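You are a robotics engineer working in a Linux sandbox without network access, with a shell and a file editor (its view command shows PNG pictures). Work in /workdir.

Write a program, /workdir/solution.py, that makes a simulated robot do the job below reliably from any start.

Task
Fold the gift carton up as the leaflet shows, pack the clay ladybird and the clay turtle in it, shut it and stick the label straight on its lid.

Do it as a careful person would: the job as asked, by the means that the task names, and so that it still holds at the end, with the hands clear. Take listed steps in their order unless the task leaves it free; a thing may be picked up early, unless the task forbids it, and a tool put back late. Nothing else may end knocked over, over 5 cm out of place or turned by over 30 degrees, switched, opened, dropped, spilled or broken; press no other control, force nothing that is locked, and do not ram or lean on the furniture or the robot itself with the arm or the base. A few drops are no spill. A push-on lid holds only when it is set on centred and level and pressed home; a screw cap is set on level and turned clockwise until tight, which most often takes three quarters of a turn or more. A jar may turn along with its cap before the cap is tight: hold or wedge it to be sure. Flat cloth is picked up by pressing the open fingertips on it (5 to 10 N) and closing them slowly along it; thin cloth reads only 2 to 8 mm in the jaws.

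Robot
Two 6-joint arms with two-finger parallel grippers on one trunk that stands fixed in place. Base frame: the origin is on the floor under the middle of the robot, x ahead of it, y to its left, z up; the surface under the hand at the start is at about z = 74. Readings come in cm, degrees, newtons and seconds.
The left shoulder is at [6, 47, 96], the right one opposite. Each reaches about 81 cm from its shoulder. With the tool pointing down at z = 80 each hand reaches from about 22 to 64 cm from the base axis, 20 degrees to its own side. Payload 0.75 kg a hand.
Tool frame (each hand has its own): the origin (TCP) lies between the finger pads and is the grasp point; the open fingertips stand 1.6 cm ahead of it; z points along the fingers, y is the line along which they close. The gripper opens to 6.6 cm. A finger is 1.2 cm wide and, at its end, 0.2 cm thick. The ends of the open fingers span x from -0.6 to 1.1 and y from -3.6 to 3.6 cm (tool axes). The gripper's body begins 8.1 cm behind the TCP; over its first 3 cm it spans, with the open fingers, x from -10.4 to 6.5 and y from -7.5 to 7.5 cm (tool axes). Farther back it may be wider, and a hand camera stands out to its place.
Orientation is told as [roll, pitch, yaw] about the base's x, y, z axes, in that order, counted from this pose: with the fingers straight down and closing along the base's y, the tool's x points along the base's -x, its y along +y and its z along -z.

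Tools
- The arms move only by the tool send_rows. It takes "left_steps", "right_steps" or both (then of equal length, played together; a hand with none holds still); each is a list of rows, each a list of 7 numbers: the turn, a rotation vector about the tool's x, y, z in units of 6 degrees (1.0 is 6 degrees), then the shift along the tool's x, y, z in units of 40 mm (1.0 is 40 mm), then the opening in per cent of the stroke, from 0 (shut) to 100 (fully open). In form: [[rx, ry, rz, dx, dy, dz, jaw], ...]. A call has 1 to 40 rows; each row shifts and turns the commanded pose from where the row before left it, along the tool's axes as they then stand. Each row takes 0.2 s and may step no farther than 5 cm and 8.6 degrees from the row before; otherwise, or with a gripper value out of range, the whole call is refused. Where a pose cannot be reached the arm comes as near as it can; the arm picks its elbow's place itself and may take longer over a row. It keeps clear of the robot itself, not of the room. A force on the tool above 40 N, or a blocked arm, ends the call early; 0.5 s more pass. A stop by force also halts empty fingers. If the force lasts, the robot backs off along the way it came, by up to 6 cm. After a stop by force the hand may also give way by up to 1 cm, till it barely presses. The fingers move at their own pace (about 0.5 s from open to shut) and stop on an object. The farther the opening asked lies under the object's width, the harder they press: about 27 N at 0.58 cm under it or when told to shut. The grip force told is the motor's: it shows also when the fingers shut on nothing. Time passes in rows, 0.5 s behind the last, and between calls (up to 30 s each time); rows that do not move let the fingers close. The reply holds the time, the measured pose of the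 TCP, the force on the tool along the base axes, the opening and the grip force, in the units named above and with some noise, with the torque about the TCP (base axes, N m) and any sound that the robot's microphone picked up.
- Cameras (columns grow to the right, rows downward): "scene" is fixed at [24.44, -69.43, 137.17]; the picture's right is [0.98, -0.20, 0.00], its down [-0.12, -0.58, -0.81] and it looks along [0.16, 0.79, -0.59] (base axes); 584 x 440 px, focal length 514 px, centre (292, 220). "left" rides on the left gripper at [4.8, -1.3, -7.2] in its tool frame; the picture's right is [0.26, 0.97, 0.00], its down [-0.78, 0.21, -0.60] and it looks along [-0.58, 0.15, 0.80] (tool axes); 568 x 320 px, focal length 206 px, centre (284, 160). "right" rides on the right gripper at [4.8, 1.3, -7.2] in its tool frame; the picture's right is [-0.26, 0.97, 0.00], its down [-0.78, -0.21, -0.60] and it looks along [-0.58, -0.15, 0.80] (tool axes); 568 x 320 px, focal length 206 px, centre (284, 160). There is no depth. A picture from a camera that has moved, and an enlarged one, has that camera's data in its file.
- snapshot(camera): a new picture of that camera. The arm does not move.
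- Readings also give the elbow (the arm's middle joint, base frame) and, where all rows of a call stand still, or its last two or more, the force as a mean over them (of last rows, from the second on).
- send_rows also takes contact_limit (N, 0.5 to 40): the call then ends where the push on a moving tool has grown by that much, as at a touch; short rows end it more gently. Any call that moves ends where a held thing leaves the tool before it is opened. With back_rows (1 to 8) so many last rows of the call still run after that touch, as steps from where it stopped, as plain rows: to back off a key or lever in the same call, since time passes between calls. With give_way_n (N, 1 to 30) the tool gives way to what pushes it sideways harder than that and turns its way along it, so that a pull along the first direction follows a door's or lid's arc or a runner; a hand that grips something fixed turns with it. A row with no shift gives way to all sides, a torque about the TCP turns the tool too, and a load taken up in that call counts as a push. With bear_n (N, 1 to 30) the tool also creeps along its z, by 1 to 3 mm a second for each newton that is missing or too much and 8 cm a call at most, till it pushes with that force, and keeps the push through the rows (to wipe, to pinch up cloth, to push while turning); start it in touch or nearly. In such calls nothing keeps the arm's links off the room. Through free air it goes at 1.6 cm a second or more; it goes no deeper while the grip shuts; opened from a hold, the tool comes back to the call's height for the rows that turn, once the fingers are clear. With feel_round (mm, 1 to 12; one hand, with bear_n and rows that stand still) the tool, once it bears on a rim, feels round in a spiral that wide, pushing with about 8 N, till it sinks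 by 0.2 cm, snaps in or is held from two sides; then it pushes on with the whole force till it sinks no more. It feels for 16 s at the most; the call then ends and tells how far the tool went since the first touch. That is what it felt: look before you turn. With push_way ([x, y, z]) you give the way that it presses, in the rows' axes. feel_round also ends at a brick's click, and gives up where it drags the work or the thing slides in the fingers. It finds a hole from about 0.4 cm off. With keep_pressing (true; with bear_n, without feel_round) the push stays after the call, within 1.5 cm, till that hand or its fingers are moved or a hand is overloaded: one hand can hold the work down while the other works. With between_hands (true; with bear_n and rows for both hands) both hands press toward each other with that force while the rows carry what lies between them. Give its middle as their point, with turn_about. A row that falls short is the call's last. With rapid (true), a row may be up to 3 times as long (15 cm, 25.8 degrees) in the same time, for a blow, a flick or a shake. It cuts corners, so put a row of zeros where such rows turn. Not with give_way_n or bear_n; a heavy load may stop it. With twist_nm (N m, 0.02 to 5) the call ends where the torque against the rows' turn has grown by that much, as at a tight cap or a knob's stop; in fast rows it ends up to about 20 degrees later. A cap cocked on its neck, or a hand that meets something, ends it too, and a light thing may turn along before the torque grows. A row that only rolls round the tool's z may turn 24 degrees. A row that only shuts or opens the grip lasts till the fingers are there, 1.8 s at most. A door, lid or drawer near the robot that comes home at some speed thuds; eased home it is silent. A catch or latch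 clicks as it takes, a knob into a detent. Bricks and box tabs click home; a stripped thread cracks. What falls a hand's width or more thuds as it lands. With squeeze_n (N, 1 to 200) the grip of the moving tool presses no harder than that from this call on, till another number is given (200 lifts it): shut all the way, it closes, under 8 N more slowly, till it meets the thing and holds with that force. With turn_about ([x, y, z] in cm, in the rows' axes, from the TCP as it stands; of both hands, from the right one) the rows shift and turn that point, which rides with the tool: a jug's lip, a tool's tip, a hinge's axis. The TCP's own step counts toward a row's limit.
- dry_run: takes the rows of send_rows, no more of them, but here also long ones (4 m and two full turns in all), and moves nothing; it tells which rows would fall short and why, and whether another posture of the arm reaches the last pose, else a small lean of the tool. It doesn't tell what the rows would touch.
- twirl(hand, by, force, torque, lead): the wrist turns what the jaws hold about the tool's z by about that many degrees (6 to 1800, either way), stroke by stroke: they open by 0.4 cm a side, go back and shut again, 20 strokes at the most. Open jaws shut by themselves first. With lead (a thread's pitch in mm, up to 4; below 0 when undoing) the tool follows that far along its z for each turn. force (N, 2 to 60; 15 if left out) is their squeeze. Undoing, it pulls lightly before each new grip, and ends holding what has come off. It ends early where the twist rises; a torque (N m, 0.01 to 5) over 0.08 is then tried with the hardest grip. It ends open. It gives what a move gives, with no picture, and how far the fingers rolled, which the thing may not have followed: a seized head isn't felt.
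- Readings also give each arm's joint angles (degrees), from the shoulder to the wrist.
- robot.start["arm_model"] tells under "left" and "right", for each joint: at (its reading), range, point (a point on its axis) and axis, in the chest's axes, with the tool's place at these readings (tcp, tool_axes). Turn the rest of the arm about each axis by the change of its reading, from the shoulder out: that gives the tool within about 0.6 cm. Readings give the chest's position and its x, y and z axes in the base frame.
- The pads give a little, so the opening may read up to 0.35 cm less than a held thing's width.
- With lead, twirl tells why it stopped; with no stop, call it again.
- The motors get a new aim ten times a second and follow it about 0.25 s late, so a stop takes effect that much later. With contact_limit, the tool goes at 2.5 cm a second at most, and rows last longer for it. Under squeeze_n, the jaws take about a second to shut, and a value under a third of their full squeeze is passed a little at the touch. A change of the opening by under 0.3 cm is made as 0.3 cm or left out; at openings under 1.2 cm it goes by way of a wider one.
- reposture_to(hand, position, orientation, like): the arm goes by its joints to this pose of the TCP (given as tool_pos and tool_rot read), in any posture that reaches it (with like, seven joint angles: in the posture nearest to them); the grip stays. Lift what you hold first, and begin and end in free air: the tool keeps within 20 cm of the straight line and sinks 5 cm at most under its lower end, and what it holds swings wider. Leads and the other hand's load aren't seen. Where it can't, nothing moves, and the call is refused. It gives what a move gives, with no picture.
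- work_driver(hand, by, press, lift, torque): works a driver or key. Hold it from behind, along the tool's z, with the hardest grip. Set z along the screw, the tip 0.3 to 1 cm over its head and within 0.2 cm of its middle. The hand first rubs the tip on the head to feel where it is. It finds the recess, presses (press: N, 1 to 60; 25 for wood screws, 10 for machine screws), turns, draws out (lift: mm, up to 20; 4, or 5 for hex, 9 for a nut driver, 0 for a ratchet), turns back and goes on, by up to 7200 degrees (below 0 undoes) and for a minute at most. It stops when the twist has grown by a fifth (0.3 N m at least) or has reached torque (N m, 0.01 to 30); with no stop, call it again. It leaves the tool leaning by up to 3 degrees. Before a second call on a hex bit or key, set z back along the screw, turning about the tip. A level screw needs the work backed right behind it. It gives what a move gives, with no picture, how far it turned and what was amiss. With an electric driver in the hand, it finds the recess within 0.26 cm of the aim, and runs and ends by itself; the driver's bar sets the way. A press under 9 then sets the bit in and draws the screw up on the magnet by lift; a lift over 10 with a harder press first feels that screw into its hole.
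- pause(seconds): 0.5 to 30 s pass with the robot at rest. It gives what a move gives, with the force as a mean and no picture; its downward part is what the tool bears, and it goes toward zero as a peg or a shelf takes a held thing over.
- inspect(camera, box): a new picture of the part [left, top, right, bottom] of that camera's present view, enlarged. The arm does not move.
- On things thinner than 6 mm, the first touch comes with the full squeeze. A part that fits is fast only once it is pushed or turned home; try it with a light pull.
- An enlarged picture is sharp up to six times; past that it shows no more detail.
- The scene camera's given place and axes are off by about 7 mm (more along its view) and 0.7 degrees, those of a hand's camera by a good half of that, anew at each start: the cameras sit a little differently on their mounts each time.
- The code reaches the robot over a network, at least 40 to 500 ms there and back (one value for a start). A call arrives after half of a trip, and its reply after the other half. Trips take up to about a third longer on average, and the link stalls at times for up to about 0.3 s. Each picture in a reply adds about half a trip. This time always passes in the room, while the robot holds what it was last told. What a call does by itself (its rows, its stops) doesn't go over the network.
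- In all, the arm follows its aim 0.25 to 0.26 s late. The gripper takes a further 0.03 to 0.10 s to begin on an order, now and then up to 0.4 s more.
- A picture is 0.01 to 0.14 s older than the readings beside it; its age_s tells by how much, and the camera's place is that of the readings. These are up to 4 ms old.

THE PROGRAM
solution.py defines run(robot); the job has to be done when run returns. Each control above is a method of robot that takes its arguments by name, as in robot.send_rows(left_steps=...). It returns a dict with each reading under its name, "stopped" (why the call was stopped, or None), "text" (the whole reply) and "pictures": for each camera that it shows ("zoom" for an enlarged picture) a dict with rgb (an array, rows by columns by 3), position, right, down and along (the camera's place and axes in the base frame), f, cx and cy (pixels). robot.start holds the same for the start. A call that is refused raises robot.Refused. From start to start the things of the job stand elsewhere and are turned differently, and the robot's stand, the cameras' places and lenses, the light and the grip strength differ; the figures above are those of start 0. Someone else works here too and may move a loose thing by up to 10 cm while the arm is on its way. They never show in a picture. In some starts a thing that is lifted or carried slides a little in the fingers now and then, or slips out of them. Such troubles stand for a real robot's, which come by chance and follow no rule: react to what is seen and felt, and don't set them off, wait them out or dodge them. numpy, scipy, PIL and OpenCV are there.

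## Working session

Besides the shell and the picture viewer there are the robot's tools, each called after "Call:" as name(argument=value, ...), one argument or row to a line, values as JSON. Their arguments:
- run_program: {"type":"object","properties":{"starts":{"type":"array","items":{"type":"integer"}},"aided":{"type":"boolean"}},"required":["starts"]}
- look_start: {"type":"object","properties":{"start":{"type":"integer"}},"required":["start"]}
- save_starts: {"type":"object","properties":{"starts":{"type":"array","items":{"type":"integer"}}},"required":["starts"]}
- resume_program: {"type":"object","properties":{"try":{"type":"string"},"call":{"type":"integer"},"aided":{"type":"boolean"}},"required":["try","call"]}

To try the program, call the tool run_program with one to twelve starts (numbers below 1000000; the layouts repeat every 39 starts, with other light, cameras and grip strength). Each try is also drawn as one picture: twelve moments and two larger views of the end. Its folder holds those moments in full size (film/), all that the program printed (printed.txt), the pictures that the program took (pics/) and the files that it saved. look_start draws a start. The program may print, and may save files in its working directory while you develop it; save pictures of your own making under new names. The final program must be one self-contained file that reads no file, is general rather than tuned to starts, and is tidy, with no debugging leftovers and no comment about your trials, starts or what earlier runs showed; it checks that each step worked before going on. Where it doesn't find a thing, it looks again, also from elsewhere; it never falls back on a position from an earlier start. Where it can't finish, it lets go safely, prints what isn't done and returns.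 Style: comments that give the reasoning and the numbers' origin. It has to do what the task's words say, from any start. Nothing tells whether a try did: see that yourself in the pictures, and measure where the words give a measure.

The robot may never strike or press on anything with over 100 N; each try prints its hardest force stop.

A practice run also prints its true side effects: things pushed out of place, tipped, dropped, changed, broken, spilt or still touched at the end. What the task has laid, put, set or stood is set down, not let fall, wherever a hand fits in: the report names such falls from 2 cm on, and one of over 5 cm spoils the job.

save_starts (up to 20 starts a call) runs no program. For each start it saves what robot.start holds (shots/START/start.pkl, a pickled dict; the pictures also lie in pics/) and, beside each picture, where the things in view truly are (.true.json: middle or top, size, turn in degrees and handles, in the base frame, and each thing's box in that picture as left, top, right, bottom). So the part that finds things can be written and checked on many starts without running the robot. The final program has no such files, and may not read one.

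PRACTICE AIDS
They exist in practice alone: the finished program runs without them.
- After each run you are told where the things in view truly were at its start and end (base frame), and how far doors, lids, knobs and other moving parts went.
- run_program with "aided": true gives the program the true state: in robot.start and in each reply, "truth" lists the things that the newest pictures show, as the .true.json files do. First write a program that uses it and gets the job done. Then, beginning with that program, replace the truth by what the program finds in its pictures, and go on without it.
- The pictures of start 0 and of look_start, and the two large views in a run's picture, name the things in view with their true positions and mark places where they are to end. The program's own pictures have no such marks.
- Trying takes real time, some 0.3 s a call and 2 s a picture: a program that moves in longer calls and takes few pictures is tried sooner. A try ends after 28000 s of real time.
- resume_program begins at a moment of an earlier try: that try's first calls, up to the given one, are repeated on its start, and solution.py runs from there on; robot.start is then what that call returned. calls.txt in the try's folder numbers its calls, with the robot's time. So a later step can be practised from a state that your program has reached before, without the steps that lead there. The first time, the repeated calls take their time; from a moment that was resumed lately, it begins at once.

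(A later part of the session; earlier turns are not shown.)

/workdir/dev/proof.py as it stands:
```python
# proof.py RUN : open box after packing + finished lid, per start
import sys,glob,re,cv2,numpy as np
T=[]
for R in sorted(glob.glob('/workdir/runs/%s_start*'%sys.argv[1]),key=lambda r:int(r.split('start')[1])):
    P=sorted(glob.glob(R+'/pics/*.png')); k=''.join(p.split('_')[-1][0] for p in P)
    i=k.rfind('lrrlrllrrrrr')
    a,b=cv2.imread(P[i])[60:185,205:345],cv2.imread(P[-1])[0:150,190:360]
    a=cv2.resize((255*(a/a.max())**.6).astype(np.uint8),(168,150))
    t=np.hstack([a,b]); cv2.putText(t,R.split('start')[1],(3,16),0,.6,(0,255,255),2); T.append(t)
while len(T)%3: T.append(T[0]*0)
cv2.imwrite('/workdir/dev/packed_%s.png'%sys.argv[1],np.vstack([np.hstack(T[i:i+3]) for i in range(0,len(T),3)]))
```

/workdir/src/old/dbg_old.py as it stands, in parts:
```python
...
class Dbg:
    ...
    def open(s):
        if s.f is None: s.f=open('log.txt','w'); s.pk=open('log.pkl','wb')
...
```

```bash
cd /workdir; cmp solution.py runs/081_start137/solution.py && cmp solution.py runs/080_start91/solution.py && echo "solution.py = tested file"; grep -cE "DBG|truth" solution.py
python3 dev/proof.py 081
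python3 - <<'E'
import glob
for R in sorted(glob.glob('/workdir/runs/08[01]_start*'),key=lambda r:int(r.split('start')[1])):
    L=[l.split() for l in open(R+'/calls.txt') if l[:1].isdigit()]
    names=[l[3] for l in L]
    pins=[L[i][0] for i in range(4,len(L)-1) if names[i]==names[i+1]=='reposture_to']
    k=''.join(p.split('_')[-1][0] for p in sorted(glob.glob(R+'/pics/*.png')))
    print(R.split('start')[1],len(L),'pauses',names.count('pause'),'double repostures',pins,k)
E
cat runs/080_start99/printed.txt; sed -n 60,98p runs/080_start99/calls.txt | cut -c1-60 | paste -sd'|'
```

```text
solution.py = tested file
0
91 368 pauses 8 double repostures ['86'] lrslrlrlrlrlrlrlrslsllllrrllrllrrlrllrllrllllrllllrrlrllrrrrrlrrrrlllrl
93 360 pauses 8 double repostures ['85'] lrslrlrlrlrlrlrlrslsllllrrllrllrrlrllrllrllllrllllrrlrllrrrrrlrrrlllrl
95 361 pauses 8 double repostures ['69', '181'] lrslrlrlrlrlrlrlrslsllrrllrllrrlrllrllrlllrllllrllllrrlrllrrrrrlrrrrlllrl
97 362 pauses 8 double repostures ['84'] lrslrlrlrlrlrlrlrslsllllrrllrllrrlrllrllrllllrllllrrlrllrrrrrlrrrlllrl
99 375 pauses 8 double repostures ['74', '96', '328'] lrslrlrlrlrlrlrlrslslllrrllrllrllrrlrllrllrllllrllllrrlrllrrrrrlrrrlllrl
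101 367 pauses 8 double repostures ['87'] lrslrlrlrlrlrlrlrslslllllrrllrllrrlrllrllrllllrllllrrlrllrrrrrlrrrlllrl
103 356 pauses 8 double repostures ['70', '182'] lrslrlrlrlrlrlrlrslsllrrllrllrrlrllrllrllllrllllrrlrllrrrrrlrrrlllrl
105 400 pauses 8 double repostures ['40', '116', '343', '351'] lrslrlrlrlrlrlrlrslsllllllllllrrllrllrrlrllrllrllllrllllrrlrllrrrrrlrrrlllrl
107 355 pauses 8 double repostures ['71', '182'] lrslrlrlrlrlrlrlrslsllrrllrllrrlrllrllrllllrllllrrlrllrrrrrlrrrlllrl
109 354 pauses 8 double repostures ['75'] lrslrlrlrlrlrlrlrslsllrrllrllrrlrllrllrllllrllllrrlrllrrrrrlrrrlllrl
112 357 pauses 8 double repostures ['73', '304'] lrslrlrlrlrlrlrlrslsllrrllrllrrlrllrllrllllrllllrrlrllrrrrrlrrrlllrl
113 367 pauses 8 double repostures ['74'] lrslrlrlrlrlrlrlrsllsllrrllrllrrlrllrllrllllrlllrlllllrrlrllrrrrrlrrrlllrl
114 369 pauses 8 double repostures ['75'] lrslrlrlrlrlrlrlrsllslllrrllrllrrlrllrllrllllrlllrlllllrrlrllrrrrrlrrrlllrl
115 380 pauses 8 double repostures ['73', '215', '329'] lrslrlrlrlrlrlrlrslsllrrllrllrrlrllrllrlllrlsllllrllllrrlrllrrrrrlrrrlllrl
116 415 pauses 8 double repostures ['42', '97', '235', '271', '361'] lrslrlrlrlrlrlrlrslsllllllrrllrllrrlrllrllrlllrllllrlllrllllrrlrllrrrrrlrrrlllrl
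117 366 pauses 8 double repostures ['83', '317'] lrslrlrlrlrlrlrlrslslllllrrllrllrrlrllrllrllllrllllrrlrllrrrrrlrrrlllrl
119 381 pauses 8 double repostures ['101'] lrslrlrlrlrlrlrlrslsllllllrrllrllrrlrllrllrllllrllllrrlrllrrrrrlrrrlllrl
121 372 pauses 8 double repostures ['85'] lrslrlrlrlrlrlrlrslsllllrrllrllrrlrllrllrllllrllllrrlrllrrrrrlrrrrlllrl
123 365 pauses 8 double repostures ['85', '293'] lrslrlrlrlrlrlrlrslsllllrrllrllrrlrllrllrllllrllllrrlrllrrrrrlrrrlllrl
125 374 pauses 8 double repostures ['89', '277'] lrslrlrlrlrlrlrlrsllslllllrrllrllrrlrllrllrllllrllllrrlrllrrrrrlrrrlllrl
127 395 pauses 8 double repostures ['99', '256'] lrslrlrlrlrlrlrlrsllsllllllrrllrllrrlrllrllrllllrlllrllllrrlrllrrrrrlrrrlllrl
129 379 pauses 8 double repostures ['90', '328'] lrslrlrlrlrlrlrlrslsllllrrllrllrrlrllrllrllllrllllrrlrllrrrrrlrrrlllrl
131 364 pauses 8 double repostures ['86'] lrslrlrlrlrlrlrlrslsllllrrllrllrrlrllrllrllllrllllrrlrllrrrrrlrrrlllrl
137 358 pauses 8 double repostures ['70', '184'] lrslrlrlrlrlrlrlrslsllrrllrllrrlrllrllrllllrllllrrlrllrrrrrlrrrrlllrl
Done.
60 131.0 s send_rows|61 132.4 s reposture_to|62 136.3 s send_rows|63 138.6 s send_rows|64 140.1 s send_rows|65 145.9 s send_rows|66 156.6 s pause|67 164.3 s send_rows|68 165.3 s send_rows|69 176.0 s pause|70 182.7 s send_rows|71 189.0 s send_rows|72 195.3 s send_rows|73 199.0 s send_rows|74 200.4 s reposture_to|75 201.8 s reposture_to|76 206.1 s send_rows|77 206.3 s snapshot|78 206.5 s snapshot|79 211.3 s send_rows|80 214.4 s send_rows|81 214.6 s snapshot|82 218.0 s send_rows|83 219.4 s reposture_to|84 223.9 s send_rows|85 225.8 s send_rows|86 230.8 s send_rows|87 234.6 s send_rows|88 235.8 s send_rows|89 239.5 s pause|90 242.0 s send_rows|91 245.3 s send_rows|92 247.7 s send_rows|93 249.6 s send_rows|94 254.2 s send_rows|95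 257.9 s send_rows|96 258.8 s reposture_to|97 259.7 s reposture_to|98 263.1 s send_rows
```

View /workdir/dev/packed_081.png

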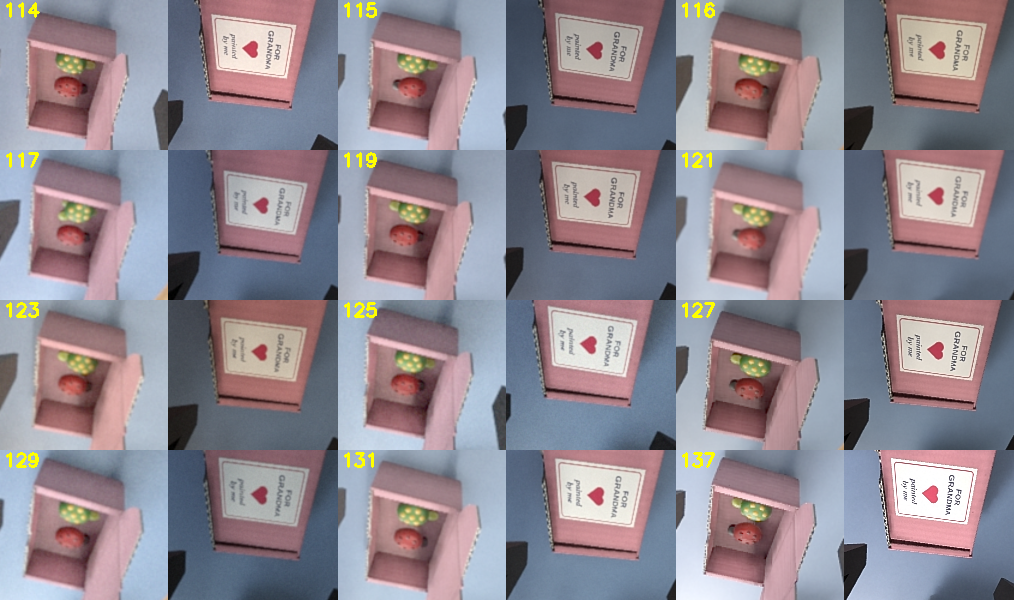

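```bash
cd /workdir && python3 - <<'E'
import glob,re,cv2,numpy as np
rows=[]
for R in sorted(glob.glob('/workdir/runs/08[01]_start*'),key=lambda r:int(r.split('start')[1])):
    s=R.split('start')[1]
    L=[l.split() for l in open(R+'/calls.txt') if l[:1].isdigit()]
    P=sorted(glob.glob(R+'/pics/*.png')); k=''.join(p.split('_')[-1][0] for p in P)
    snaps=[int(l[0]) for l in L if l[3]=='snapshot']; off=len(P)-len(snaps)
    code={'send_rows':'m','snapshot':'S','reposture_to':'R','pause':'p'}
    for m in re.finditer('(?=rlllr)',k[:-8]):
        i=m.start()+2
        a,b=snaps[i-off],snaps[i+1-off]
        print(s,'close look at call',a,''.join(code[l[3]] for l in L if a<=int(l[0])<=b))
        t=[cv2.resize(cv2.imread(P[j]),(284,160)) for j in (i-1,i,i+3)]
        t=np.hstack(t); cv2.putText(t,s,(3,16),0,.6,(0,255,255),2); rows.append(t)
    if s in('105','116'): print(s,'early',''.join(code[l[3]] for l in L[24:75]))
cv2.imwrite('dev/retries_081.png',np.vstack(rows))
E
```

```text
95 close look at call 200 SmmS
105 early SSmSSmSmSmSmmmmRRmmSmSmmmmmmmmmmSmSmmmmmSmSmmmmmmmm
113 close look at call 220 SmmmmmmS
114 close look at call 228 SmmmmmS
115 close look at call 206 SmmmmmmmmRRmmS
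116 close look at call 229 SmmmmmRRmmmS
116 close look at call 265 SmmmmmRRmmS
116 early SSSmSSmSmSmSmmmmmRRmmSmSmmmmmmmmmmmSSmRmSmmmmmmmmmm
127 close look at call 250 SmmmmmRRmmS
```

View /workdir/dev/retries_081.png

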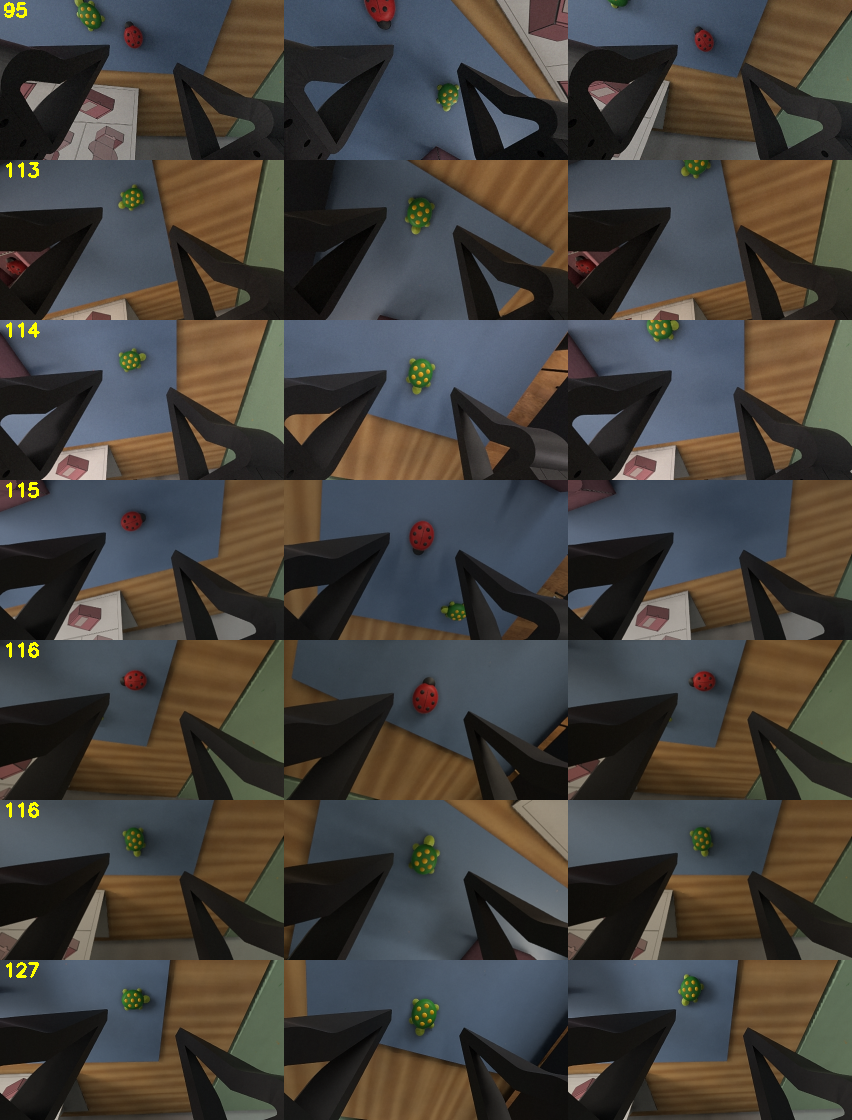

